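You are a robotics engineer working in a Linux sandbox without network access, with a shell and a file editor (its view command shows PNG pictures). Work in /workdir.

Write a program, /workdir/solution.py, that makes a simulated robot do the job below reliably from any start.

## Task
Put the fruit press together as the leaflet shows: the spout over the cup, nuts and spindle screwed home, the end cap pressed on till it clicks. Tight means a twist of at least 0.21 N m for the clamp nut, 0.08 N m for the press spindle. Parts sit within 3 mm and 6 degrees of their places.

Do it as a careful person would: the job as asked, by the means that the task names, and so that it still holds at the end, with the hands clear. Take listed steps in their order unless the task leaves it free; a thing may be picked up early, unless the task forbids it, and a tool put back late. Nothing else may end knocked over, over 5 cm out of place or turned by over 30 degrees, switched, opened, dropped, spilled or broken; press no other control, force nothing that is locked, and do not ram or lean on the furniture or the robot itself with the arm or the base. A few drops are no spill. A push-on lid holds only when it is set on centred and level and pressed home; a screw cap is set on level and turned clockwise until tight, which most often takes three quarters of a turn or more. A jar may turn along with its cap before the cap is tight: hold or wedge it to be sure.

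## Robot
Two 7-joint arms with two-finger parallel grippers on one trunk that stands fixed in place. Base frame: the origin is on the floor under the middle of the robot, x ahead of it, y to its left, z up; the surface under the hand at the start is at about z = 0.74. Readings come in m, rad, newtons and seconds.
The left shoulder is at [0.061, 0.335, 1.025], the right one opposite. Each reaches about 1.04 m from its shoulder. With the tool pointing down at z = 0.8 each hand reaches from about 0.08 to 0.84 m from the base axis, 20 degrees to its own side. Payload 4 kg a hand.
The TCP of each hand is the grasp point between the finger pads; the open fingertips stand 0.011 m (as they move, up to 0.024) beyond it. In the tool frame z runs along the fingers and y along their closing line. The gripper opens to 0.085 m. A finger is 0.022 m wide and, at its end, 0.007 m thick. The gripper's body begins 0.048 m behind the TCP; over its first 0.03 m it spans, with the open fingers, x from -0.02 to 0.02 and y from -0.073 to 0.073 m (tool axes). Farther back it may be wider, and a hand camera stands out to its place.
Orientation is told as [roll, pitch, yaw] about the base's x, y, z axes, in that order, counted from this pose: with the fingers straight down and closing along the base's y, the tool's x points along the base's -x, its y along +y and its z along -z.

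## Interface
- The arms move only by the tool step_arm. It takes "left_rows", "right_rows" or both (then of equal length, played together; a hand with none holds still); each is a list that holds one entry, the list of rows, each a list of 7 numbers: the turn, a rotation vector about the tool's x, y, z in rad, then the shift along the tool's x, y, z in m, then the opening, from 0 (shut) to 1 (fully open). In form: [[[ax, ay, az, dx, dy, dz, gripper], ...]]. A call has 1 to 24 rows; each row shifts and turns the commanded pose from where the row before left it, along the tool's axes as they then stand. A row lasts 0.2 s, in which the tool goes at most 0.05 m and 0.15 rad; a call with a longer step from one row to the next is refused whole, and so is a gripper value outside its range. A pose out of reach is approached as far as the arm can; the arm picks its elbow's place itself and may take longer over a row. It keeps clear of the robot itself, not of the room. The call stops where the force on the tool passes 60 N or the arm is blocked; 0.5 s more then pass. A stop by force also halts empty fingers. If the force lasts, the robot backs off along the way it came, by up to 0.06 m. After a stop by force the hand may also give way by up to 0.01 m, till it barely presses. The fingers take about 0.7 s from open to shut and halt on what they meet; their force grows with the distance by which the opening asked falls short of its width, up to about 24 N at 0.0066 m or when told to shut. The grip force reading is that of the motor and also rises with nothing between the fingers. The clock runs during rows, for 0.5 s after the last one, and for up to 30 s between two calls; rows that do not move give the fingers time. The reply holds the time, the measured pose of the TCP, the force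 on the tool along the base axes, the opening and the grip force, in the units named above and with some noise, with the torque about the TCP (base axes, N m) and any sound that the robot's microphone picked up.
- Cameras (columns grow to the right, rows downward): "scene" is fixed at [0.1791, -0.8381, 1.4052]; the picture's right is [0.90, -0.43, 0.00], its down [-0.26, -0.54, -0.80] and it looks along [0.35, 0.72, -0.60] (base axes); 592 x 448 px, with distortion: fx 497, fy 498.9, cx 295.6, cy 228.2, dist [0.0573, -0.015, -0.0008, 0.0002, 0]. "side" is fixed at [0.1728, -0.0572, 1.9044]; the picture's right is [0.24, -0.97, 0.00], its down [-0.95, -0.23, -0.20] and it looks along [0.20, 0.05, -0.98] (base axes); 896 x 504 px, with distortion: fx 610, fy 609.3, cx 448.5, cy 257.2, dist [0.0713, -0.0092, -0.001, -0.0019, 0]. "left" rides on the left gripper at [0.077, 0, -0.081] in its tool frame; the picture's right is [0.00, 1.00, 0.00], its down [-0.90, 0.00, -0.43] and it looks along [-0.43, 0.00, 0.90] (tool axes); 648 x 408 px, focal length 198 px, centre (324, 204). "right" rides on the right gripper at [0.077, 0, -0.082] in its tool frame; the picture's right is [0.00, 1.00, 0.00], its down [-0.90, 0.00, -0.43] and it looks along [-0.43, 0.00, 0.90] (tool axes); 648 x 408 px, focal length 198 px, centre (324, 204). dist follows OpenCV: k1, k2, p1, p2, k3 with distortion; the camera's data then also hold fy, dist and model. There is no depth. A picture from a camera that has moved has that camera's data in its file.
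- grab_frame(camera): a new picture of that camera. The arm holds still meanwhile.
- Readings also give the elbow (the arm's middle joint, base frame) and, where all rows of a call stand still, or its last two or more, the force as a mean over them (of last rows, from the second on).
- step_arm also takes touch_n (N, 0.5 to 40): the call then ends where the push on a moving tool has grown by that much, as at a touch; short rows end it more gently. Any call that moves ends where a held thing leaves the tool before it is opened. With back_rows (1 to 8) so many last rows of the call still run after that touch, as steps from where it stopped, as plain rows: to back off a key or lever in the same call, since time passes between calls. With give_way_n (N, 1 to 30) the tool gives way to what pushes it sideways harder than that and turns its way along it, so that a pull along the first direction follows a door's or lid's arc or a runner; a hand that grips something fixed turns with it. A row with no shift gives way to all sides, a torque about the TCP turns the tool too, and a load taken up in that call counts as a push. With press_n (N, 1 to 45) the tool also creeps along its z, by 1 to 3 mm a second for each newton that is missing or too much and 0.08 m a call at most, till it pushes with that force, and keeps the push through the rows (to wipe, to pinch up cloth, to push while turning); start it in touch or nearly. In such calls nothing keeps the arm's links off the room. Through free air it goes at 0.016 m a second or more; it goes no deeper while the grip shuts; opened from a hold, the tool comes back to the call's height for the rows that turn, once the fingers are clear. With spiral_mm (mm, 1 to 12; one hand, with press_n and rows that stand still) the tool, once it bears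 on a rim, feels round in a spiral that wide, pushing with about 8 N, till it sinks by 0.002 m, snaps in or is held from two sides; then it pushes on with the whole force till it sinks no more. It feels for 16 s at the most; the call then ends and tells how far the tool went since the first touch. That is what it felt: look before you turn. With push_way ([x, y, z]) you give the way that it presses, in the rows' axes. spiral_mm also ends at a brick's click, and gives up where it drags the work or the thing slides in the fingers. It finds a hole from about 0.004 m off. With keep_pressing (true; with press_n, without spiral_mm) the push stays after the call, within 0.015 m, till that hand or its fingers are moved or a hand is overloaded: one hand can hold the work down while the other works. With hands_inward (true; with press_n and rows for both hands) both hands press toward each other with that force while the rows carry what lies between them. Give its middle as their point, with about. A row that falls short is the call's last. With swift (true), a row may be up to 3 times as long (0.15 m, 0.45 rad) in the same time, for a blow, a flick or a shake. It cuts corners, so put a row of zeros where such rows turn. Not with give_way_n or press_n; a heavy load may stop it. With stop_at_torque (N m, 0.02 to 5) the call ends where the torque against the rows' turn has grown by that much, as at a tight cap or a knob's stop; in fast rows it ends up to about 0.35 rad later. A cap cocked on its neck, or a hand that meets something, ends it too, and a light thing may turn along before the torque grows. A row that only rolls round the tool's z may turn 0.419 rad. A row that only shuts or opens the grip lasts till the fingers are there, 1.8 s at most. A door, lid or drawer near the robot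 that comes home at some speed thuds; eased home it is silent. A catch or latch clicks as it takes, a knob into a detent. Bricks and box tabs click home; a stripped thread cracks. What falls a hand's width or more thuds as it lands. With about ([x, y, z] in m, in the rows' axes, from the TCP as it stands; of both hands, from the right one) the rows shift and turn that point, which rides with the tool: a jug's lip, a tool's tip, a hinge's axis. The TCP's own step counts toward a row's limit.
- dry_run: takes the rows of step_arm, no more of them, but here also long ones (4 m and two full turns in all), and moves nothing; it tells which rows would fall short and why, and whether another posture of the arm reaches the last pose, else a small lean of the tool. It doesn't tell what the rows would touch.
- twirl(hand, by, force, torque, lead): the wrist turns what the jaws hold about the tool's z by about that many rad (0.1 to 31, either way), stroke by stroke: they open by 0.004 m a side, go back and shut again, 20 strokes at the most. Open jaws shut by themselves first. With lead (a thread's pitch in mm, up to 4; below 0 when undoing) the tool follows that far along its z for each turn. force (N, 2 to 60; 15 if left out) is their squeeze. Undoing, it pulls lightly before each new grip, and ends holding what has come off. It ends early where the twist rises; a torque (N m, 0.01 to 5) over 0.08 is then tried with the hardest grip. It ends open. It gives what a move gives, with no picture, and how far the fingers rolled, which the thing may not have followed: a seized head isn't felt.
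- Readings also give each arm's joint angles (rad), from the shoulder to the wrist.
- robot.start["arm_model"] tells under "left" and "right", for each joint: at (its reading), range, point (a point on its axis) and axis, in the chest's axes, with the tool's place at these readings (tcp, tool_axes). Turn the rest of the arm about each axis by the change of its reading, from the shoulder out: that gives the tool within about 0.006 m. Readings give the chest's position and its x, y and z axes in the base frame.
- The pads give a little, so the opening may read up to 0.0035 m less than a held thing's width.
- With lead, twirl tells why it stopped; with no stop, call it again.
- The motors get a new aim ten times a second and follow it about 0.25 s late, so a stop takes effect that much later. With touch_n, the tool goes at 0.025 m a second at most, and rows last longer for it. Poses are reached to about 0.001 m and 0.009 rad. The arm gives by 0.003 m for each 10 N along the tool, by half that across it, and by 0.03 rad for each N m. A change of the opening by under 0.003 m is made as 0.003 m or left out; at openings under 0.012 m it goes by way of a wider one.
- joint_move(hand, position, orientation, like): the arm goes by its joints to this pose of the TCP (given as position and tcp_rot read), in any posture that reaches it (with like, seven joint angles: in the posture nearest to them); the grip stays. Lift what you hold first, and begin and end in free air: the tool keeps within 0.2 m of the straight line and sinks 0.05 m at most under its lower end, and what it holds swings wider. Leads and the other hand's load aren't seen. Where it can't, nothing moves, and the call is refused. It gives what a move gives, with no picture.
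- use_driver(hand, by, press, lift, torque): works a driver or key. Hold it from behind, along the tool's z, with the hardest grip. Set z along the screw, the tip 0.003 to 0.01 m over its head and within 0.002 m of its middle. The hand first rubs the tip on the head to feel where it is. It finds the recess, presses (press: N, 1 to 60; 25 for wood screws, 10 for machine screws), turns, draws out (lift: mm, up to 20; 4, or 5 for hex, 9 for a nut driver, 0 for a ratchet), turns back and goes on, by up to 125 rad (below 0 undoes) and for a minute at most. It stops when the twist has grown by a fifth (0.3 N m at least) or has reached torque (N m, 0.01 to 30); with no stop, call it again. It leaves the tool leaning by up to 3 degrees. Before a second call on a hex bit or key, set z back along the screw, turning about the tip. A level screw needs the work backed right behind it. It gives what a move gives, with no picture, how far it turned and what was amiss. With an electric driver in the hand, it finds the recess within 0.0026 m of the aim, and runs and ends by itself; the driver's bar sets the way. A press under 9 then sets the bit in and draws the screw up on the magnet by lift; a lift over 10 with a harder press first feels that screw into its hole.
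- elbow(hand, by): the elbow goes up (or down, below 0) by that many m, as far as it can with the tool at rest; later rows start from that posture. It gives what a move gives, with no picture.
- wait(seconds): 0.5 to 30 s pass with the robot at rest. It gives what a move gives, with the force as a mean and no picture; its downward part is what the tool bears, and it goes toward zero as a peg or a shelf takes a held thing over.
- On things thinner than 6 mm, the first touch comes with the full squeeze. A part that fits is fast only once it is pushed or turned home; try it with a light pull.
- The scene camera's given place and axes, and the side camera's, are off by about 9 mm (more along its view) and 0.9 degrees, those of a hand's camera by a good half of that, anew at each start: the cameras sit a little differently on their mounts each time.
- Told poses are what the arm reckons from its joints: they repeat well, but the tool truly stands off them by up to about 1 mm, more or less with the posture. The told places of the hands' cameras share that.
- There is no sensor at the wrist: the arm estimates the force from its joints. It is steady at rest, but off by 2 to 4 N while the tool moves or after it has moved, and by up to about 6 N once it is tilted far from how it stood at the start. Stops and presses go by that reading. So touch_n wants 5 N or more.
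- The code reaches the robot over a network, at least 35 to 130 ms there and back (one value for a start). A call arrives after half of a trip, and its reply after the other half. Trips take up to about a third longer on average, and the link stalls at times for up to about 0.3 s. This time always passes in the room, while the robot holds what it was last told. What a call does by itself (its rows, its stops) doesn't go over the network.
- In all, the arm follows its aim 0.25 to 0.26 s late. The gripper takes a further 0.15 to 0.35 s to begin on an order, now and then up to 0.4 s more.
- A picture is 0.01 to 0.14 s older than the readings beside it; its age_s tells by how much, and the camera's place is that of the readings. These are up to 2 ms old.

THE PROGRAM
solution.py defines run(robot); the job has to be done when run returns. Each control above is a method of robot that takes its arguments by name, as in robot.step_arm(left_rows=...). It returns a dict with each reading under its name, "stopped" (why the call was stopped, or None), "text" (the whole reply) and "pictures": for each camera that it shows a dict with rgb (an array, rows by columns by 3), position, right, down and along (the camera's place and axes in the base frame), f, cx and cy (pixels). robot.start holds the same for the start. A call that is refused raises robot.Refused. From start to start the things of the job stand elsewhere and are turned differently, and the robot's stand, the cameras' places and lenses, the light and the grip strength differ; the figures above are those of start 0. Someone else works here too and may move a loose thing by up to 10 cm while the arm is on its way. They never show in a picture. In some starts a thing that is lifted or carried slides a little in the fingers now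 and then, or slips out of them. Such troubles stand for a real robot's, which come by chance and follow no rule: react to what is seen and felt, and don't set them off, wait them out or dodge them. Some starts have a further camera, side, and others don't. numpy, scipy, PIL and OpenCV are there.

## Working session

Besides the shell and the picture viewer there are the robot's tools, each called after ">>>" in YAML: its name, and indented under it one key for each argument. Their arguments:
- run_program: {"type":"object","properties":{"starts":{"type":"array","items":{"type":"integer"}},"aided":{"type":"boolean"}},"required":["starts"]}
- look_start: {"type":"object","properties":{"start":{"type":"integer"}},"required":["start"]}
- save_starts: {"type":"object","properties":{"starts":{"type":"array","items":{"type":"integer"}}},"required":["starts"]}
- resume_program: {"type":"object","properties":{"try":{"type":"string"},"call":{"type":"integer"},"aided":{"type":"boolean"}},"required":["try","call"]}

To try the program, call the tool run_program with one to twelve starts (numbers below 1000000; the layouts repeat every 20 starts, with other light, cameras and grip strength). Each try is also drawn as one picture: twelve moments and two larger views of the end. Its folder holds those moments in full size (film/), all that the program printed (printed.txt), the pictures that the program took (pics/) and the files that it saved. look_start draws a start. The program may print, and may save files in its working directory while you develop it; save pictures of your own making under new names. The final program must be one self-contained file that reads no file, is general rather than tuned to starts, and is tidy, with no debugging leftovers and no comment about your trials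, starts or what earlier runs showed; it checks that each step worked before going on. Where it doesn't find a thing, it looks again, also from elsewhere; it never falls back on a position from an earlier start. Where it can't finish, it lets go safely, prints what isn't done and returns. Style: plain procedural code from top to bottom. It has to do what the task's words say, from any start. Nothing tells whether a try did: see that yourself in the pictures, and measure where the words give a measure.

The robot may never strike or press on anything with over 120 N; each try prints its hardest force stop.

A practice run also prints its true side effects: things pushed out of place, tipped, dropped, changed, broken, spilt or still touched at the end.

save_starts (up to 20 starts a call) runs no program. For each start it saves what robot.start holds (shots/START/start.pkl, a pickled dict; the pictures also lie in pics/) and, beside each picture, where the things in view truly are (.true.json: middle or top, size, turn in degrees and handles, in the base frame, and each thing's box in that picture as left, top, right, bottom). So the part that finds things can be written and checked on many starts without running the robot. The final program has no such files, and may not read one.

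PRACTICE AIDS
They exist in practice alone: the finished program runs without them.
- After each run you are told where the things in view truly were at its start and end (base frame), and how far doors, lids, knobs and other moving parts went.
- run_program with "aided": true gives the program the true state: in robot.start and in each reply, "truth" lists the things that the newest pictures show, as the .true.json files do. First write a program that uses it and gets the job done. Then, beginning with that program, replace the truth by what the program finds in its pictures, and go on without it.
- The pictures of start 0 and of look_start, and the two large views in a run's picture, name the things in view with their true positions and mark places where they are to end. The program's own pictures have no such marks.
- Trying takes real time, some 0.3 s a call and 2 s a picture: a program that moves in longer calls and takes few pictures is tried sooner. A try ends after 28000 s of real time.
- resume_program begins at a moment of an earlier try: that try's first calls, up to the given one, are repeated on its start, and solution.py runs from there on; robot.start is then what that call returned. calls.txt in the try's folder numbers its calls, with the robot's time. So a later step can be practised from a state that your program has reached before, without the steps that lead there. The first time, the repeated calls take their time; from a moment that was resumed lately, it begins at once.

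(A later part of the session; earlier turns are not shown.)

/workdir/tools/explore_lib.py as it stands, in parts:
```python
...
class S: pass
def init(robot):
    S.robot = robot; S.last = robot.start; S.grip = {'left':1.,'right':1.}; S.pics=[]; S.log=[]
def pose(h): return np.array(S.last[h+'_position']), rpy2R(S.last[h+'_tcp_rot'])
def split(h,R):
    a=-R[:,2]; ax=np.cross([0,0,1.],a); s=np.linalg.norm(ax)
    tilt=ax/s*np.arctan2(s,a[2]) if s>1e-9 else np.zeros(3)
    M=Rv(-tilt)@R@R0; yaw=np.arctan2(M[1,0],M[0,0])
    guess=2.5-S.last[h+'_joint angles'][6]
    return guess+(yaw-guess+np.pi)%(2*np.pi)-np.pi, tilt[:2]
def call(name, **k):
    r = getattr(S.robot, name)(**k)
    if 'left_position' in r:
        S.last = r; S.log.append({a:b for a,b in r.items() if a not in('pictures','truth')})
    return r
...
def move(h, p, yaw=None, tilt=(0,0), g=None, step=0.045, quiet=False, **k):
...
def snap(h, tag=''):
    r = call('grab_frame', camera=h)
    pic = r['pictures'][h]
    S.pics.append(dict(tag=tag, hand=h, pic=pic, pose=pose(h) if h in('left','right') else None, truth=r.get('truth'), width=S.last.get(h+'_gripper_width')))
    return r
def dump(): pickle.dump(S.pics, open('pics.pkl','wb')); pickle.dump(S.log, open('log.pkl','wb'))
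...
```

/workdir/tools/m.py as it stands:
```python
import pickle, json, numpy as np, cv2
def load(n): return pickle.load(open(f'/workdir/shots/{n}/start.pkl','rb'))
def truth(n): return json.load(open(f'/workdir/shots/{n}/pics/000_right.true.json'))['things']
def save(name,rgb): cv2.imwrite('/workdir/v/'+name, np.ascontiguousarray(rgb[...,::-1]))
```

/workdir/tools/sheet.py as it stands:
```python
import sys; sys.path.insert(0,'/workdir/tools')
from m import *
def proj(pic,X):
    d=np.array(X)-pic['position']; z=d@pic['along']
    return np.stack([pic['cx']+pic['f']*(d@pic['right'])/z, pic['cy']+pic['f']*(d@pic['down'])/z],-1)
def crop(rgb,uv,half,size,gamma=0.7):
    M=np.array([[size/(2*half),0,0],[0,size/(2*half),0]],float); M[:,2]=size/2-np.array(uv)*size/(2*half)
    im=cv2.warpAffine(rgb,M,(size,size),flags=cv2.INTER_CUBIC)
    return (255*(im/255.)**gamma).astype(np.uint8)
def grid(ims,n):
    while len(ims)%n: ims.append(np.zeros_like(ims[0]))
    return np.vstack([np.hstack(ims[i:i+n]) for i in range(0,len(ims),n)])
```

```bash
cd /workdir; cat > tools/ba.py <<'EOF'
import sys; sys.path.insert(0,'/workdir/tools')
from sheet import *
from scipy.spatial.transform import Rotation as Rot
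from scipy.optimize import least_squares
np.set_printoptions(suppress=True,linewidth=200)
a=np.arcsin(0.4308)
C0=np.array([[0,-np.cos(a),-np.sin(a)],[1,0,0],[0,-np.sin(a),np.cos(a)]])
c0=np.array([0.077,0,-0.082]); F=198.4; CX,CY=323.5,203.5
def toolpose(p):
    pic=p['pic']; C=np.stack([pic['right'],pic['down'],pic['along']],1)
    return p['pose'][0], Rot.from_matrix(C@C0.T).as_matrix()
def cam(p,m):
    t,R=p.setdefault('tp',toolpose(p)) if 'tp' not in p else p['tp']
    return t+R@(c0+m[:3]), R@Rot.from_rotvec(m[3:6]).as_matrix()@C0
def project(c,C,X,f=F):
    d=(X-c)@C; return d[...,:2]/d[...,2:]*f+[CX,CY]
def rays(C,uv,f=F):
    d=np.c_[(uv-[CX,CY])/f,np.ones(len(uv))]@C.T; return d/np.linalg.norm(d,axis=1)[:,None]
def feats(p,ctr):
    c,C=cam(p,np.zeros(6)); g=cv2.cvtColor(p['pic']['rgb'],cv2.COLOR_RGB2GRAY)
    out=[];des=[]
    sift=cv2.SIFT_create(1500,contrastThreshold=0.02,enable_precise_upscale=True)
    for O,A,B in ((np.array([ctr[0]-0.3,ctr[1]-0.5,0.75]),np.array([1,0,0.]),np.array([0,1.,0])),(np.array([ctr[0]+0.13,ctr[1]-0.5,0.70]),np.array([0.5,0,0.86]),np.array([0,1.,0]))):
        n=500 if A[2]==0 else 350
        gi,gj=np.mgrid[0:n,0:1000]; X=O+gi[...,None]*1e-3*A+gj[...,None]*1e-3*B
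        uv=project(c,C,X).astype(np.float32); z=(X-c)@C[:,2]
        im=cv2.remap(g,uv[...,0],uv[...,1],cv2.INTER_CUBIC)
        ok=(z>0.02)&(uv[...,0]>4)&(uv[...,0]<644)&(uv[...,1]>4)&(uv[...,1]<np.where(abs(uv[...,0]-324)<60,330,225))
        k,d=sift.detectAndCompute(im,ok.astype(np.uint8))
        if not k: continue
        k=np.array([q.pt for q in k if True]); 
        out.append(project(c,C,O+k[:,1:]*1e-3*A+k[:,:1]*1e-3*B)); des.append(d)
    return np.vstack(out),np.vstack(des)
def pairs(P,ctr):
    Fe=[feats(p,ctr) for p in P]; M=[]
    for i in range(len(P)):
        for j in range(i):
            ci,Ci=cam(P[i],np.zeros(6)); cj,Cj=cam(P[j],np.zeros(6))
            if np.linalg.norm(ci-cj)<0.04: continue
            mm=cv2.BFMatcher().knnMatch(Fe[i][1],Fe[j][1],k=2)
            mm=[x for x,y in mm if x.distance<0.7*y.distance]
            if len(mm)>5: M.append((i,j,Fe[i][0][[x.queryIdx for x in mm]],Fe[j][0][[x.trainIdx for x in mm]]))
    return M
def resid(m,P,M):
    cs=[cam(p,m) for p in P]; out=[]
    for i,j,u,v in M:
        a=rays(cs[i][1],u); b=rays(cs[j][1],v); t=cs[j][0]-cs[i][0]; t=t/np.linalg.norm(t)
        na=np.cross(t,a); nb=np.cross(t,b)
        out.append(F*np.sum(na*b,1)/np.sqrt(np.sum(na*na,1)+np.sum(nb*nb,1)))
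    return np.concatenate(out)
def solve(P,M):
    m=np.zeros(6)
    for s in (5,1.5,0.4): m=least_squares(resid,m,args=(P,M),loss='cauchy',f_scale=s,x_scale=0.001).x
    r=resid(m,P,M); return m,r
if __name__=='__main__':
    A=pickle.load(open('runs/004_start2/pics.pkl','rb')); res={}
    for h in ('right','left'):
        P=[p for p in A if p['hand']==h]; M=pairs(P,(0.443,0.144))
        m,r=solve(P,M); print(h,np.round(m*1e3,2),len(r),np.median(abs(r))); res[h]=m
        for k in range(4):
            m,r=solve(P,[x for x in M if x[0]%4!=k and x[1]%4!=k]); print('  ',np.round(m*1e3,2),len(r),np.median(abs(r)))
    pickle.dump(res,open('v/cal2.pkl','wb'))
EOF
time python3 tools/ba.py
```

```text
right [-1.67 -1.34 -6.    8.45  8.29  3.81] 9387 0.221411433635456
   [-1.67 -1.43 -6.31  8.22  8.53  4.  ] 5593 0.19808881713220708
   [-1.75 -1.31 -6.22  7.97  8.87  5.24] 4154 0.20934849522783353
   [-1.72 -1.57 -6.2   7.73  8.21  3.11] 5077 0.2509441443168857
   [-1.82 -0.81 -5.73 10.01  8.33  3.81] 5936 0.22761335386281667
left [ 0.86  0.87 -0.22 -8.15 -8.18 -5.23] 8588 0.25621214614963606
   [ 0.83  0.97 -0.3  -7.98 -8.   -5.13] 4841 0.23675535953983906
   [ 0.95  0.65 -0.45 -8.6  -8.33 -5.28] 3718 0.330188376437878
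   [ 0.72  0.81 -0.25 -8.21 -7.87 -5.37] 4972 0.2585648393223964
   [ 0.9   0.95 -0.1  -7.97 -8.33 -5.2 ] 5377 0.24602805258046628
real	0m27.680s
user	0m41.535s
sys	0m1.336s
```

```bash
cd /workdir; cat > tools/geo.py <<'EOF'
from ba import *
from scipy.ndimage import map_coordinates
from scipy.optimize import minimize
def prep(P,cal):
    for p in P:
        p['c'],p['C']=cam(p,cal[p['hand']])
        im=np.sqrt(p['pic']['rgb'].astype(np.float32)); im=cv2.GaussianBlur(im,(0,0),0.6)
        p['g']=np.dstack([cv2.Scharr(im,-1,1,0)/32,cv2.Scharr(im,-1,0,1)/32])
def edge(p,X,Tn):
    sh=X.shape[:-1]; X=X.reshape(-1,3); Tn=Tn.reshape(-1,3)
    uv=project(p['c'],p['C'],X); t=project(p['c'],p['C'],X+1e-4*Tn)-uv; t/=np.linalg.norm(t,axis=1)[:,None]+1e-12
    g=np.stack([map_coordinates(p['g'][...,k],uv.T[::-1],order=1) for k in range(6)],1)
    gn=g[:,:3]*t[:,1:]-g[:,3:]*t[:,:1]; gt=g[:,:3]*t[:,:1]+g[:,3:]*t[:,1:]
    ok=(uv[:,0]>2)&(uv[:,0]<645)&(uv[:,1]>2)&(uv[:,1]<np.where(abs(uv[:,0]-324)<55,330,230))&((X-p['c'])@p['C'][:,2]>0.01)
    return (np.sqrt(np.linalg.norm(gn,axis=1)+.02)-np.sqrt(np.linalg.norm(gt,axis=1)+.02)).reshape(sh),ok.reshape(sh)
th=np.linspace(0,2*np.pi,72,endpoint=False); U=np.c_[np.cos(th),np.sin(th),0*th]; V=np.c_[-np.sin(th),np.cos(th),0*th]
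def near(P,X,d): 
    out=[]
    for p in P:
        uv=project(p['c'],p['C'],np.array(X))
        if np.linalg.norm(p['c']-X)<d and 0<uv[0]<648 and 0<uv[1]<260 and (X-p['c'])@p['C'][:,2]>0: out.append(p)
    return out
def ring(P,x,y,r,z):
    r=np.asarray(r)[...,None,None]; z=np.asarray(z)[...,None,None]
    X=np.array([x,y,0])+r*U+z*np.array([0,0,1.]); s=0;n=0
    for p in P:
        e,ok=edge(p,X,np.broadcast_to(V,X.shape)); s=s+(e*ok).sum(-1); n=n+ok.sum(-1)
    return s/np.maximum(n,1)
def fitring(P,x,y,r,z):
    f=lambda v:-ring(P,*(v*1e-3)); v=np.array([x,y,r,z])*1e3
    o=minimize(f,v,method='Nelder-Mead',options=dict(initial_simplex=np.vstack([v,v+np.eye(4)*0.8]),xatol=0.02,fatol=1e-5)); return np.round(o.x,2),round(-o.fun,3)
EOF
cat > /tmp/s.py <<'EOF'
import sys; sys.path.insert(0,'/workdir/tools')
from geo import *
P=pickle.load(open('runs/004_start2/pics.pkl','rb'))+pickle.load(open('runs/003_start2/pics.pkl','rb'))
prep(P,pickle.load(open('v/cal2.pkl','rb')))
from scipy.ndimage import maximum_filter
ims=[]
T=truth(2)
for t,h in [(t,'left' if t['centre'][1]>0.1 else 'right') for t in T if t['name'] not in('press base','yoke bar','press spindle','hand wheel')]:
    c=np.array(t['centre']); r=t['size'][0]/2; z=t['foot_top_z'][1]
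    if t['name']=='juice tray': a=np.radians(t['yaw']); c[:2]+=0.014*np.array([-np.sin(a),np.cos(a)])
    if t['name']=='plunger': z=0.758
    if t['name']=='strainer disc': z=0.754
    if t['name']=='end cap': z-=0.003
    Q=near([p for p in P if p['hand']==h],c,0.42)
    v,s=fitring(Q,c[0],c[1],r,z); print(t['name'],h,len(Q),np.round(c*1e3,1),t['foot_top_z'],'fit',v,s)
    rr,zz=np.meshgrid(np.arange(0.002,r+0.004,0.00025),np.arange(t['foot_top_z'][1]+0.004,t['foot_top_z'][0]-0.003,-0.0005))
    Sx=ring(Q,v[0]*1e-3,v[1]*1e-3,rr,zz)
    pk=np.argwhere((Sx==maximum_filter(Sx,5))&(Sx>0.3*Sx.max())); pk=sorted(pk,key=lambda k:-Sx[tuple(k)])[:7]
    print('    ',[(round(float(rr[tuple(k)])*1e3,2),round(float(zz[tuple(k)]-t['foot_top_z'][0])*1e3,1),round(float(Sx[tuple(k)]),2)) for k in pk])
EOF
time python3 /tmp/s.py
```

```text
juice cup right 19 [ 438. -242.  768.] [0.75, 0.786] fit [ 437.98 -241.34   26.11  785.7 ] 0.781
     [(26.0, 35.5, 0.77), (23.25, 36.5, 0.68), (22.0, 1.0, 0.3), (24.25, 24.5, 0.26), (28.0, -2.5, 0.25), (29.75, 1.0, 0.25), (18.75, 5.5, 0.25)]
juice tray left 7 [483.7 571.  764. ] [0.75, 0.778] fit [483.23 570.62  55.87 778.14] 1.013
     [(56.0, 28.0, 1.01), (52.75, 28.5, 0.94), (54.5, 8.0, 0.42), (51.0, 19.0, 0.34), (53.5, 11.0, 0.34), (47.75, 21.5, 0.33), (51.75, 5.0, 0.31)]
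press basket left 18 [498. 413. 777.] [0.75, 0.805] fit [497.94 413.31  41.94 805.76] 0.934
     [(39.25, 54.5, 1.07), (42.0, 55.5, 0.93), (43.25, 45.5, 0.37)]
strainer disc left 15 [334. 417. 760.] [0.75, 0.77] fit [334.1  417.04  38.02 754.75] 1.005
     [(38.0, 4.5, 1.0), (4.75, 20.5, 0.71), (6.75, 4.5, 0.54), (6.5, 17.0, 0.34)]
plunger left 9 [309. 525. 785.] [0.75, 0.82] fit [308.72 524.89  37.74 758.44] 1.052
     [(37.75, 8.5, 1.05), (11.0, 70.5, 0.67), (13.0, 68.5, 0.53), (12.75, 8.0, 0.42)]
spacer sleeve left 12 [272. 226. 770.] [0.74, 0.8] fit [271.9  226.    10.88 800.52] 0.891
     [(4.5, 58.5, 1.3), (11.0, 60.5, 0.89)]
thick washer left 15 [301. 285. 744.] [0.74, 0.748] fit [301.25 284.88  11.96 747.98] 1.068
     [(12.0, 8.0, 1.07), (12.75, 5.0, 1.03), (5.75, 8.5, 0.82)]
spacer sleeve right 23 [438. -95. 780.] [0.75, 0.81] fit [437.89 -94.44  11.   810.16] 0.933
     [(4.25, 58.5, 1.09), (11.0, 60.0, 0.93)]
thick washer right 18 [378. -86. 754.] [0.75, 0.758] fit [378.   -85.78  11.96 757.85] 0.932
     [(12.0, 8.0, 0.93), (5.0, 8.0, 0.89), (12.75, 2.0, 0.67)]
end cap right 20 [ 399. -189.  759.] [0.75, 0.768] fit [ 399.06 -188.3     8.79  763.58] 0.888
     [(8.75, 13.5, 0.89), (8.75, 0.5, 0.76), (4.75, 18.0, 0.5)]
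clamp nut right 9 [ 283. -167.  759.] [0.75, 0.769] fit [ 283.15 -166.66   15.56  767.91] 0.77
     [(4.0, 19.5, 1.1), (15.5, 18.0, 0.77), (16.5, 10.0, 0.49), (16.25, 7.5, 0.49)]
clamp nut right 4 [ 235. -229.  749.] [0.74, 0.759] fit [ 235.17 -228.39   15.31  759.06] 0.805
     [(4.0, 19.5, 0.99), (15.5, 18.5, 0.8), (16.25, 8.0, 0.58), (17.0, 0.5, 0.47)]
real	0m43.865s
user	1m2.380s
sys	0m3.386s
```

```bash
cd /workdir; cat > /tmp/s.py <<'EOF'
import sys; sys.path.insert(0,'/workdir/tools')
from geo import *
P=pickle.load(open('runs/004_start2/pics.pkl','rb'))+pickle.load(open('runs/003_start2/pics.pkl','rb'))
prep(P,pickle.load(open('v/cal2.pkl','rb')))
from scipy.ndimage import maximum_filter
def warp(p,O,A,B,na,nb,s):
    gi,gj=np.mgrid[0:na,0:nb]; X=np.array(O)+gi[...,None]*s*np.array(A)+gj[...,None]*s*np.array(B)
    uv=project(p['c'],p['C'],X).astype(np.float32)
    im=cv2.remap(p['pic']['rgb'],uv[...,0],uv[...,1],cv2.INTER_CUBIC); return (255*(im/255.)**0.7).astype(np.uint8)
def ticks(im,step):
    im=im.copy()
    for k in range(0,max(im.shape),step):
        for j in range(0,max(im.shape),step):
            if k<im.shape[0] and j<im.shape[1]: im[k:k+2,j:j+2]=(255,0,255)
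    return im
a=ticks(warp(P[26],[0.472,0.044,0.95],[0,0,-1.],[0,1.,0],840,800,0.00025),40)
b=ticks(warp(P[15],[0.338,0.024,0.752],[1,0,0.],[0,1.,0],840,960,0.00025),40)
save('a.png',np.hstack([a,b]))
# spindle
sp=[p for p in P if p['tag']=='press spindle']+[p for p in P if p['tag']=='spacer sleeve'][2:]
an=np.radians(-49+0)
ims=[]
for p in (sp[0],sp[2]):
    ims.append(ticks(warp(p,[0.404,-0.185,0.764],[1,0,0.],[0,1.,0],800,800,0.000125),80))
save('b.png',np.hstack(ims))
EOF
time python3 /tmp/s.py
```

```text
real	0m1.892s
user	0m1.351s
sys	0m0.727s
```

View /workdir/v/a.png

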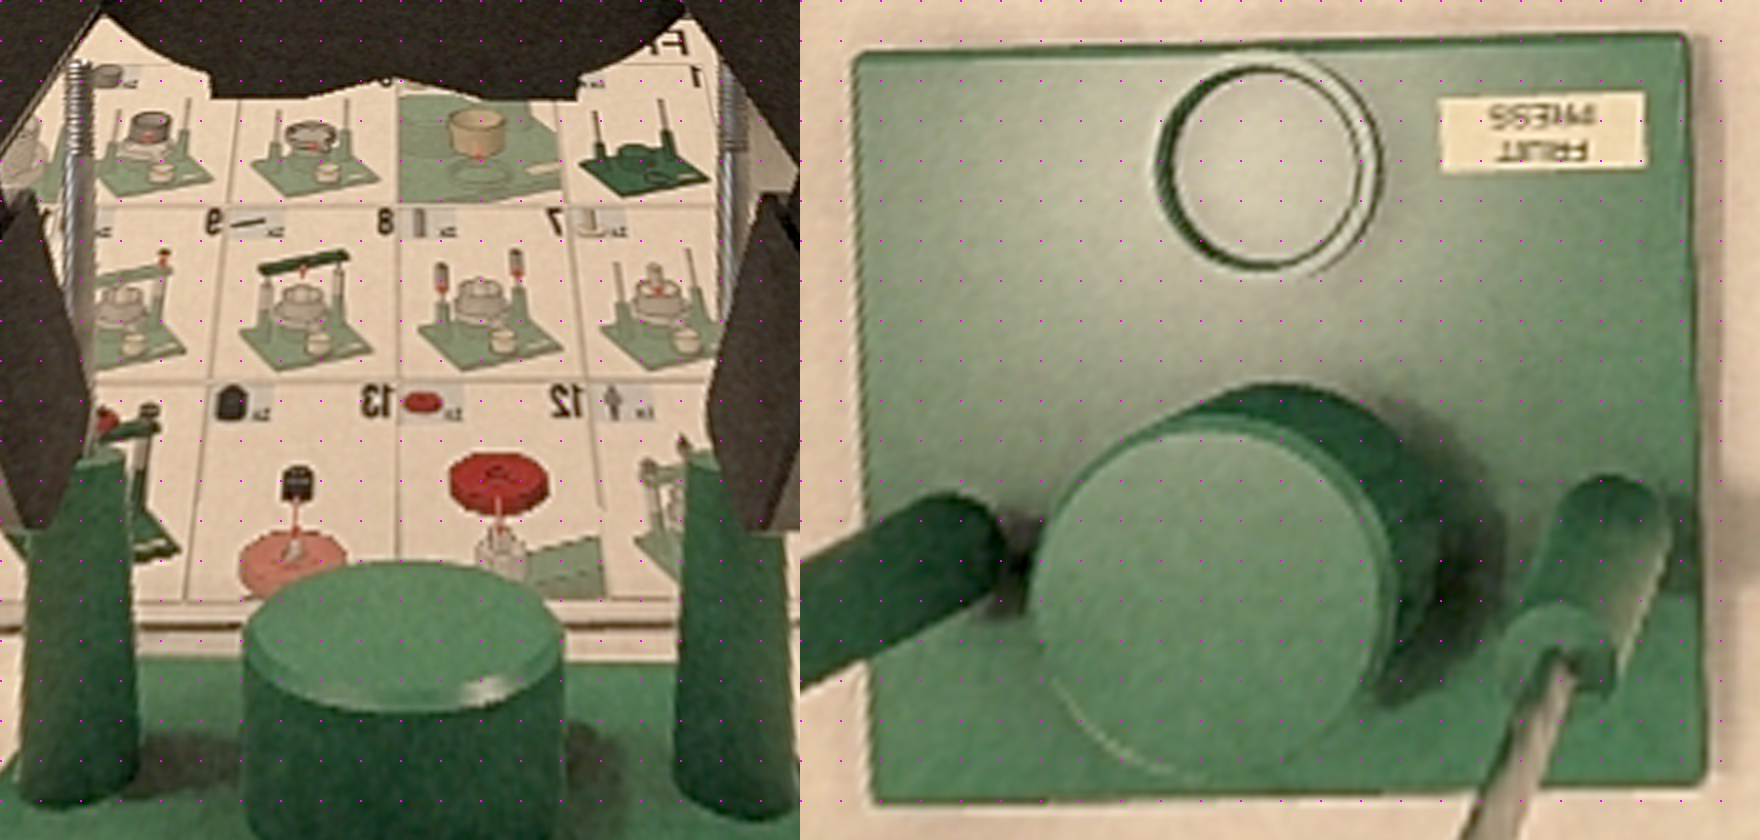

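View /workdir/v/b.png

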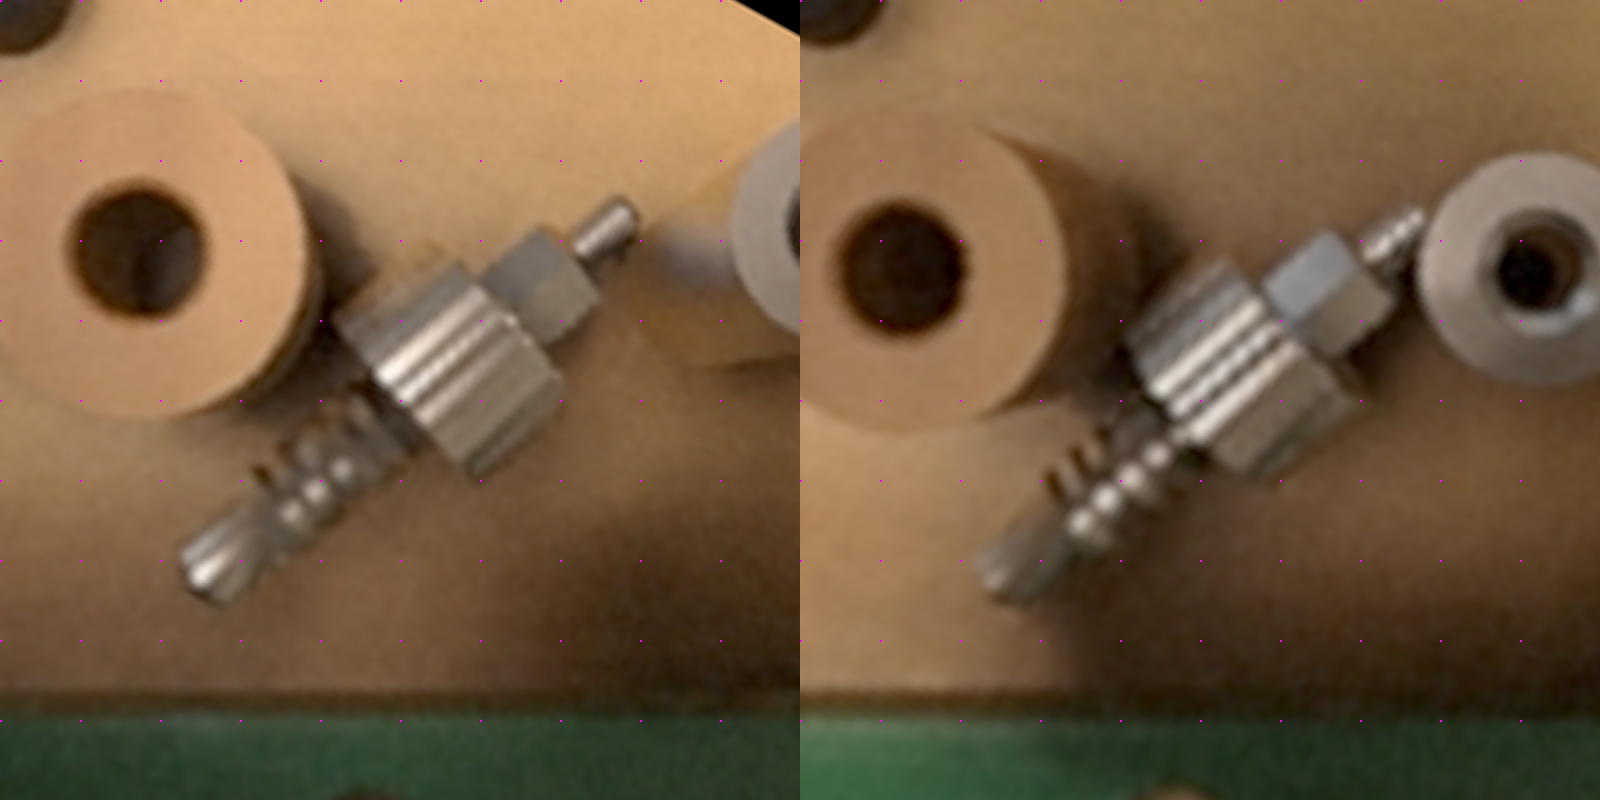

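```bash
cd /workdir; cat > /tmp/s.py <<'EOF'
import sys; sys.path.insert(0,'/workdir/tools')
from geo import *
P=pickle.load(open('runs/004_start2/pics.pkl','rb'))+pickle.load(open('runs/003_start2/pics.pkl','rb'))
prep(P,pickle.load(open('v/cal2.pkl','rb')))
from scipy.ndimage import maximum_filter
def scan(name,h,x,y,r,z,rmax,z0,z1,d=0.42):
    Q=near([p for p in P if p['hand'] in h],np.array([x,y,z]),d)
    v,s=fitring(Q,x,y,r,z); print(name,len(Q),'fit',v,s)
    rr,zz=np.meshgrid(np.arange(max(0.002,rmax-0.02),rmax,0.00025),np.arange(z1,z0,-0.0005))
    Sx=ring(Q,v[0]*1e-3,v[1]*1e-3,rr,zz)
    pk=np.argwhere((Sx==maximum_filter(Sx,5))&(Sx>0.3*Sx.max())); pk=sorted(pk,key=lambda k:-Sx[tuple(k)])[:7]
    print('    ',[(round(float(rr[tuple(k)])*1e3,2),round(float(zz[tuple(k)])*1e3,1),round(float(Sx[tuple(k)]),2)) for k in pk])
L=('left',);R=('right',)
scan('ped',L,0.473,0.1445,0.04,0.79,0.045,0.745,0.80)
scan('ring',L,0.379,0.143,0.025,0.754,0.032,0.745,0.762)
scan('post+',L,0.4715,0.2265,0.012,0.835,0.018,0.825,0.845)
scan('post-',R,0.4745,0.0625,0.012,0.835,0.018,0.825,0.845)
scan('rod+',L,0.4715,0.2265,0.0035,0.935,0.008,0.925,0.94)
scan('rod-',R,0.4745,0.0625,0.0035,0.935,0.008,0.925,0.94)
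scan('stand',R,0.438,-0.165,0.016,0.784,0.02,0.745,0.795)
scan('yoke c',R,0.51,-0.14,0.006,0.766,0.01,0.745,0.77)
scan('yoke +',R,0.51,-0.058,0.0045,0.766,0.01,0.745,0.77)
scan('yoke -',R,0.51,-0.222,0.0045,0.766,0.01,0.745,0.77)
scan('wheel',R,0.385,-0.366,0.027,0.751,0.032,0.738,0.756)
scan('peg',R,0.438,-0.035,0.003,0.765,0.008,0.745,0.775)
def warp(p,O,A,B,na,nb,s):
    gi,gj=np.mgrid[0:na,0:nb]; X=np.array(O)+gi[...,None]*s*np.array(A)+gj[...,None]*s*np.array(B)
    uv=project(p['c'],p['C'],X).astype(np.float32)
    im=cv2.remap(p['pic']['rgb'],uv[...,0],uv[...,1],cv2.INTER_CUBIC); return (255*(im/255.)**0.7).astype(np.uint8)
def ticks(im,step):
    im=im.copy()
    for k in range(0,im.shape[0],step):
        for j in range(0,im.shape[1],step): im[k:k+2,j:j+2]=(255,0,255)
    return im
w=[p for p in P if p['tag']=='hand wheel'][0]; t=[p for p in P if p['tag']=='juice tray'][0]
a=np.radians(174); A=[np.cos(a),np.sin(a),0]; B=[-np.sin(a),np.cos(a),0]
i1=ticks(warp(w,np.array([0.385,-0.3655,0.752])-0.035*(np.array(A)+B),A,B,700,700,0.0001),50)
a=np.radians(-130); A=[np.cos(a),np.sin(a),0]; B=[-np.sin(a),np.cos(a),0]
i2=ticks(warp(t,np.array([0.4832,0.5706,0.778])-0.07*np.array(A)-0.1*np.array(B),A,B,700,850,0.0002),50)
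save('a.png',np.hstack([i1,i2]))
EOF
time python3 /tmp/s.py
```

```text
ped 15 fit [474.38 144.64  39.35 791.95] 0.678
     [(39.25, 792.0, 0.68), (37.75, 795.5, 0.64), (40.75, 754.5, 0.33)]
ring 14 fit [380.03 142.95  23.58 754.91] 0.797
     [(25.75, 758.0, 0.87), (23.5, 755.0, 0.79), (25.25, 762.0, 0.74), (28.0, 754.5, 0.72), (26.75, 751.5, 0.66), (22.25, 761.5, 0.65), (31.75, 747.5, 0.39)]
post+ 15 fit [470.57 226.62  11.2  835.32] 0.492
     [(11.25, 835.5, 0.49), (3.75, 835.5, 0.25)]
post- 13 fit [474.55  62.79  10.86 835.38] 0.37
     [(10.75, 835.5, 0.37), (3.5, 834.5, 0.11)]
rod+ 9 fit [470.52 226.63   3.05 935.37] 0.936
     [(3.0, 935.5, 0.93)]
rod- 10 fit [475.04  62.63   3.84 933.67] 0.422
     [(2.25, 934.5, 0.45), (3.75, 933.5, 0.42)]
stand 23 fit [ 438.1  -164.33   17.97  785.82] 0.669
     [(7.25, 785.0, 1.19), (18.0, 786.0, 0.67)]
yoke c 24 fit [ 509.79 -139.6     7.01  764.89] 0.812
     [(7.0, 765.0, 0.81), (5.0, 755.0, 0.25), (4.5, 758.5, 0.25)]
yoke + 25 fit [509.79 -57.83   3.99 765.53] 0.868
     [(4.0, 765.5, 0.87)]
yoke - 18 fit [ 510.05 -221.45    3.95  765.3 ] 1.058
     [(4.0, 765.5, 1.04)]
wheel 15 fit [ 384.33 -365.86   28.05  750.37] 0.969
     [(28.0, 750.5, 0.97), (28.75, 741.0, 0.7)]
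peg 22 fit [438.16 -34.9    2.29 763.95] 0.275
     [(4.0, 750.5, 0.53), (2.25, 764.0, 0.27), (4.25, 769.0, 0.17)]
real	0m21.753s
user	0m31.632s
sys	0m1.565s
```

View /workdir/v/a.png

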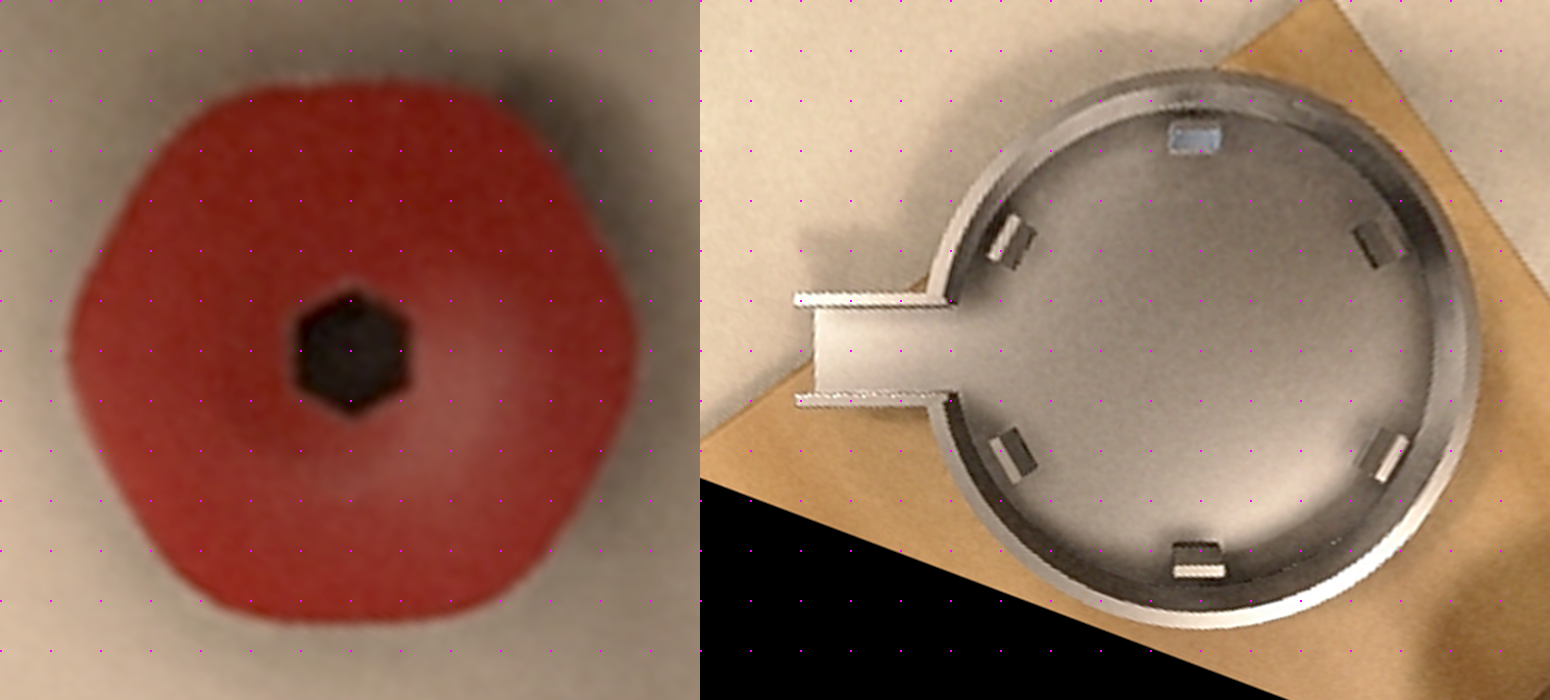

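```bash
cd /workdir; cat > /tmp/s.py <<'EOF'
import sys; sys.path.insert(0,'/workdir/tools')
from geo import *
P=pickle.load(open('runs/002_start2/pics.pkl','rb'))
prep(P,pickle.load(open('v/cal2.pkl','rb')))
def tri(obs):
    A=np.zeros((3,3));b=np.zeros(3)
    for p,uv in obs:
        d=rays(p['C'],np.array([uv],float))[0]; M=np.eye(3)-np.outer(d,d); A+=M;b+=M@p['c']
    return np.round(np.linalg.solve(A,b),3)
print('top corners',tri([(P[2],(202,245)),(P[3],(951-648,244))]),tri([(P[2],(531,245)),(P[3],(1279-648,244))]))
print('bottom',tri([(P[2],(207,13)),(P[3],(956-648,13))]),tri([(P[2],(529,13)),(P[3],(1277-648,13))]))
SH={'L':np.array([0.06,0.333]),'R':np.array([0.06,-0.333])}
def ok(h,p,z): return np.hypot(np.linalg.norm(p-SH[h]),z+0.309-1.025)<0.722
for n in range(20):
    T=truth(n); b=T[0]; a=np.radians(b['yaw']); ex=np.array([np.cos(a),np.sin(a)]); ey=np.array([-np.sin(a),np.cos(a)])
    o=np.array(b['centre'][:2])+0.03*ey
    rods=[''.join(h for h in 'LR' if ok(h,o+s*0.082*ex,0.99)) for s in (1,-1)]
    print(n,b['yaw'],'cup',''.join(h for h in 'LR' if ok(h,o-0.093*ey,0.86)),'mid',''.join(h for h in 'LR' if ok(h,o,0.99)),'rods',rods,' '.join(t['name'].split()[-1][:4]+':'+''.join(h for h in 'LR' if ok(h,np.array(t['centre'][:2]),0.86)) for t in T[1:]))
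ims=[cv2.resize(load(n)['pictures']['right']['rgb'],None,fx=0.6,fy=0.6,interpolation=cv2.INTER_AREA) for n in range(20)]
save('a.png',grid(ims,4))
EOF
time python3 /tmp/s.py
```

```text
top corners [ 0.731 -0.109  1.006] [0.735 0.31  1.005]
bottom [ 0.582 -0.104  0.748] [0.586 0.314 0.744]
0 0.0 cup LR mid LR rods ['LR', 'LR'] cup:R tray:L bask:LR disc:L plun:L bar:R whee:LR slee:R wash:LR slee:R wash:LR spin:R cap:R nut:R nut:LR
1 -2.0 cup LR mid LR rods ['LR', 'LR'] cup:R tray:L bask:LR disc:LR plun:LR bar:R whee:R slee:R wash:R slee:R wash:R spin:R cap:R nut:R nut:R
2 -89.0 cup LR mid LR rods ['LR', 'L'] cup:LR tray:L bask:L disc:L plun:L bar:LR whee:R slee:LR wash:LR slee:LR wash:LR spin:LR cap:LR nut:LR nut:LR
3 -96.0 cup LR mid LR rods ['LR', 'L'] cup:R tray:L bask:L disc:L plun:L bar:R whee:R slee:LR wash:LR slee:R wash:LR spin:R cap:R nut:R nut:LR
4 -156.0 cup LR mid LR rods ['LR', 'LR'] cup:R tray:L bask:L disc:LR plun:L bar:R whee:R slee:LR wash:R slee:LR wash:LR spin:LR cap:LR nut:LR nut:LR
5 -89.0 cup LR mid L rods ['LR', 'L'] cup:R tray:L bask:L disc:L plun:L bar:R whee:R slee:LR wash:R slee:LR wash:LR spin:R cap:LR nut:LR nut:LR
6 -88.0 cup LR mid LR rods ['LR', 'L'] cup:R tray:L bask:L disc:LR plun:L bar:R whee:R slee:LR wash:LR slee:LR wash:LR spin:LR cap:LR nut:LR nut:LR
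7 -96.0 cup LR mid LR rods ['LR', 'LR'] cup:R tray:L bask:L disc:LR plun:L bar:R whee:LR slee:LR wash:LR slee:R wash:LR spin:R cap:R nut:LR nut:R
8 -87.0 cup LR mid LR rods ['LR', 'LR'] cup:R tray:L bask:L disc:L plun:L bar:R whee:LR slee:LR wash:R slee:LR wash:LR spin:LR cap:LR nut:LR nut:LR
9 -13.0 cup LR mid LR rods ['LR', 'LR'] cup:R tray:L bask:L disc:LR plun:L bar:R whee:R slee:LR wash:R slee:LR wash:LR spin:R cap:R nut:LR nut:LR
10 -91.0 cup LR mid LR rods ['LR', 'L'] cup:R tray:L bask:L disc:L plun:L bar:R whee:R slee:R wash:LR slee:R wash:LR spin:R cap:R nut:LR nut:LR
11 -88.0 cup LR mid LR rods ['LR', 'LR'] cup:R tray:L bask:L disc:LR plun:L bar:LR whee:R slee:LR wash:R slee:LR wash:LR spin:LR cap:LR nut:LR nut:LR
12 2.0 cup LR mid LR rods ['LR', 'LR'] cup:R tray:L bask:L disc:L plun:L bar:R whee:R slee:R wash:LR slee:LR wash:LR spin:LR cap:LR nut:LR nut:LR
13 95.0 cup LR mid LR rods ['LR', 'LR'] cup:R tray:L bask:L disc:LR plun:L bar:R whee:R slee:L wash:LR slee:LR wash:LR spin:LR cap:LR nut:R nut:R
14 -95.0 cup LR mid L rods ['LR', 'L'] cup:R tray:L bask:L disc:L plun:L bar:R whee:R slee:LR wash:R slee:R wash:LR spin:R cap:R nut:LR nut:R
15 -97.0 cup LR mid LR rods ['LR', 'L'] cup:R tray:L bask:L disc:LR plun:L bar:R whee:R slee:R wash:LR slee:LR wash:LR spin:R cap:R nut:R nut:LR
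16 -87.0 cup LR mid LR rods ['LR', 'LR'] cup:R tray:L bask:L disc:LR plun:L bar:LR whee:LR slee:LR wash:LR slee:LR wash:LR spin:LR cap:LR nut:LR nut:LR
17 107.0 cup LR mid LR rods ['LR', 'LR'] cup:R tray:L bask:L disc:L plun:L bar:R whee:R slee:L wash:R slee:LR wash:LR spin:LR cap:LR nut:R nut:LR
18 -75.0 cup LR mid LR rods ['LR', 'LR'] cup:R tray:L bask:L disc:L plun:L bar:R whee:LR slee:LR wash:R slee:LR wash:LR spin:R cap:LR nut:LR nut:LR
19 -82.0 cup LR mid L rods ['L', 'L'] cup:R tray:L bask:L disc:L plun:L bar:R whee:LR slee:R wash:R slee:R wash:R spin:R cap:LR nut:LR nut:LR
real	0m1.023s
user	0m0.661s
sys	0m0.217s
```

View /workdir/v/a.png

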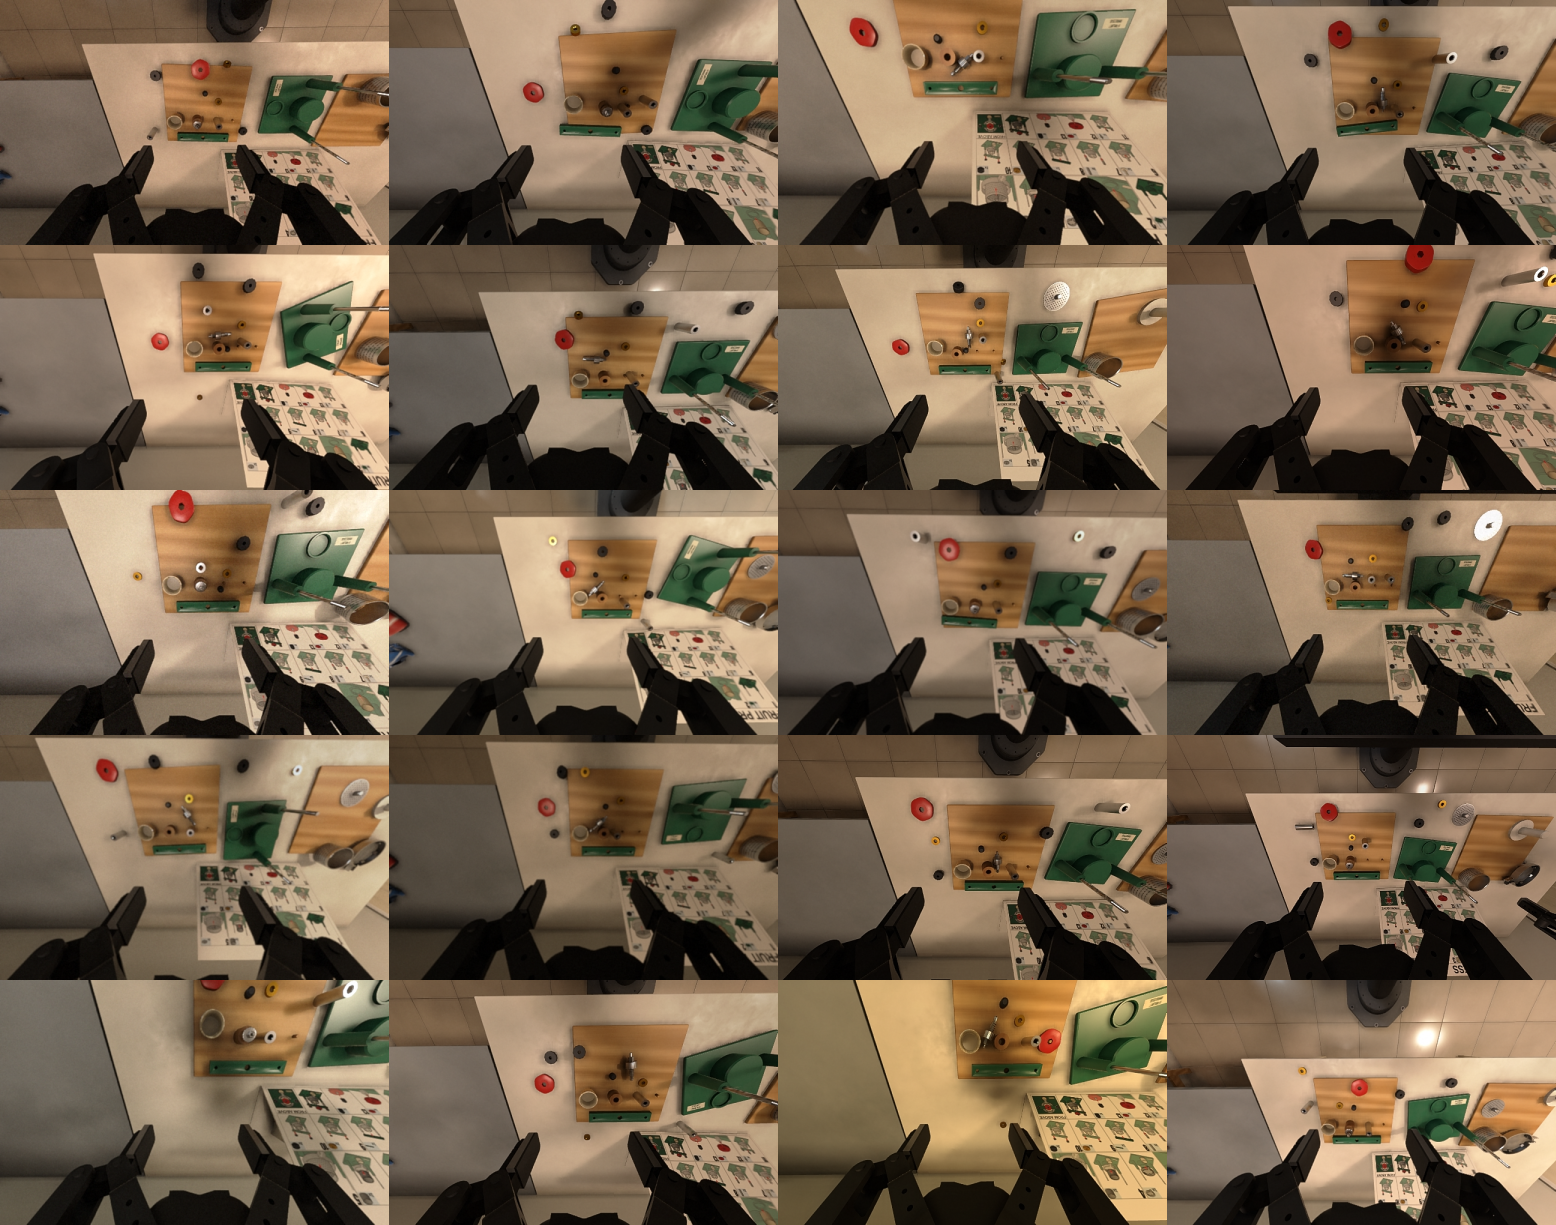

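```bash
cd /workdir; cat tools/explore_lib.py > solution.py; cat >> solution.py <<'EOF'
def run(robot):
    init(robot)
    move('left', [0.30,0.55,1.10], 0)
    h='right'; P=[0.45,-0.1,1.0]
    move(h,P,0)
    Z=[0,0,0,0,0,0,1]
    def show(r): print(r['right_position'],r['right_tcp_rot'],r['right_joint angles'])
    for i in range(14): show(call('step_arm',right_rows=[[[0,0,0,0.0003,0,0,1],Z]]))
    print('back')
    for i in range(8): show(call('step_arm',right_rows=[[[0,0,0,-0.0003,0,0,1],Z]]))
    print('hops')
    for i in range(8): show(call('step_arm',right_rows=[[[0,0,0,0,0,-0.01,1],[0,0,0,0.0002,0,0.01,1],Z]]))
    print('rot')
    for i in range(8): show(call('step_arm',right_rows=[[[0,0,0.003,0,0,0,1],Z]]))
    r=robot.dry_run(right_rows=[[[0,0,-1.5,0,0,0,1],[0,0,3.0,0,0,0,1],[0,0,-1.5,0,0,0,1],[0,0,0,-0.5,0,0,1]]]); print(r)
    r=robot.dry_run(right_rows=[[[0,0,1.5,0,0,0,1]]]); print(r)
    move('right',[0.42,-0.05,1.02],0)
    move('left',[0.30,0.2,1.05],0); 
    move('right',[0.42,-0.05,1.02],-1.57)
    move('left',[0.42,0.13,1.03],1.57,(0.0,0)); 
    move('left',[0.42,0.10,1.04],0,(-1.3,0))
    for g in (1,0.3,0.15):
        move('right',[0.42,-0.05,1.02],-1.57,g=g); call('wait',seconds=1); snap('left'); S.pics[-1]['other']=pose('right'); S.pics[-1]['w']=S.last['right_gripper_width']; snap('right')
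    dump()
EOF
```

```text
(no output)
```

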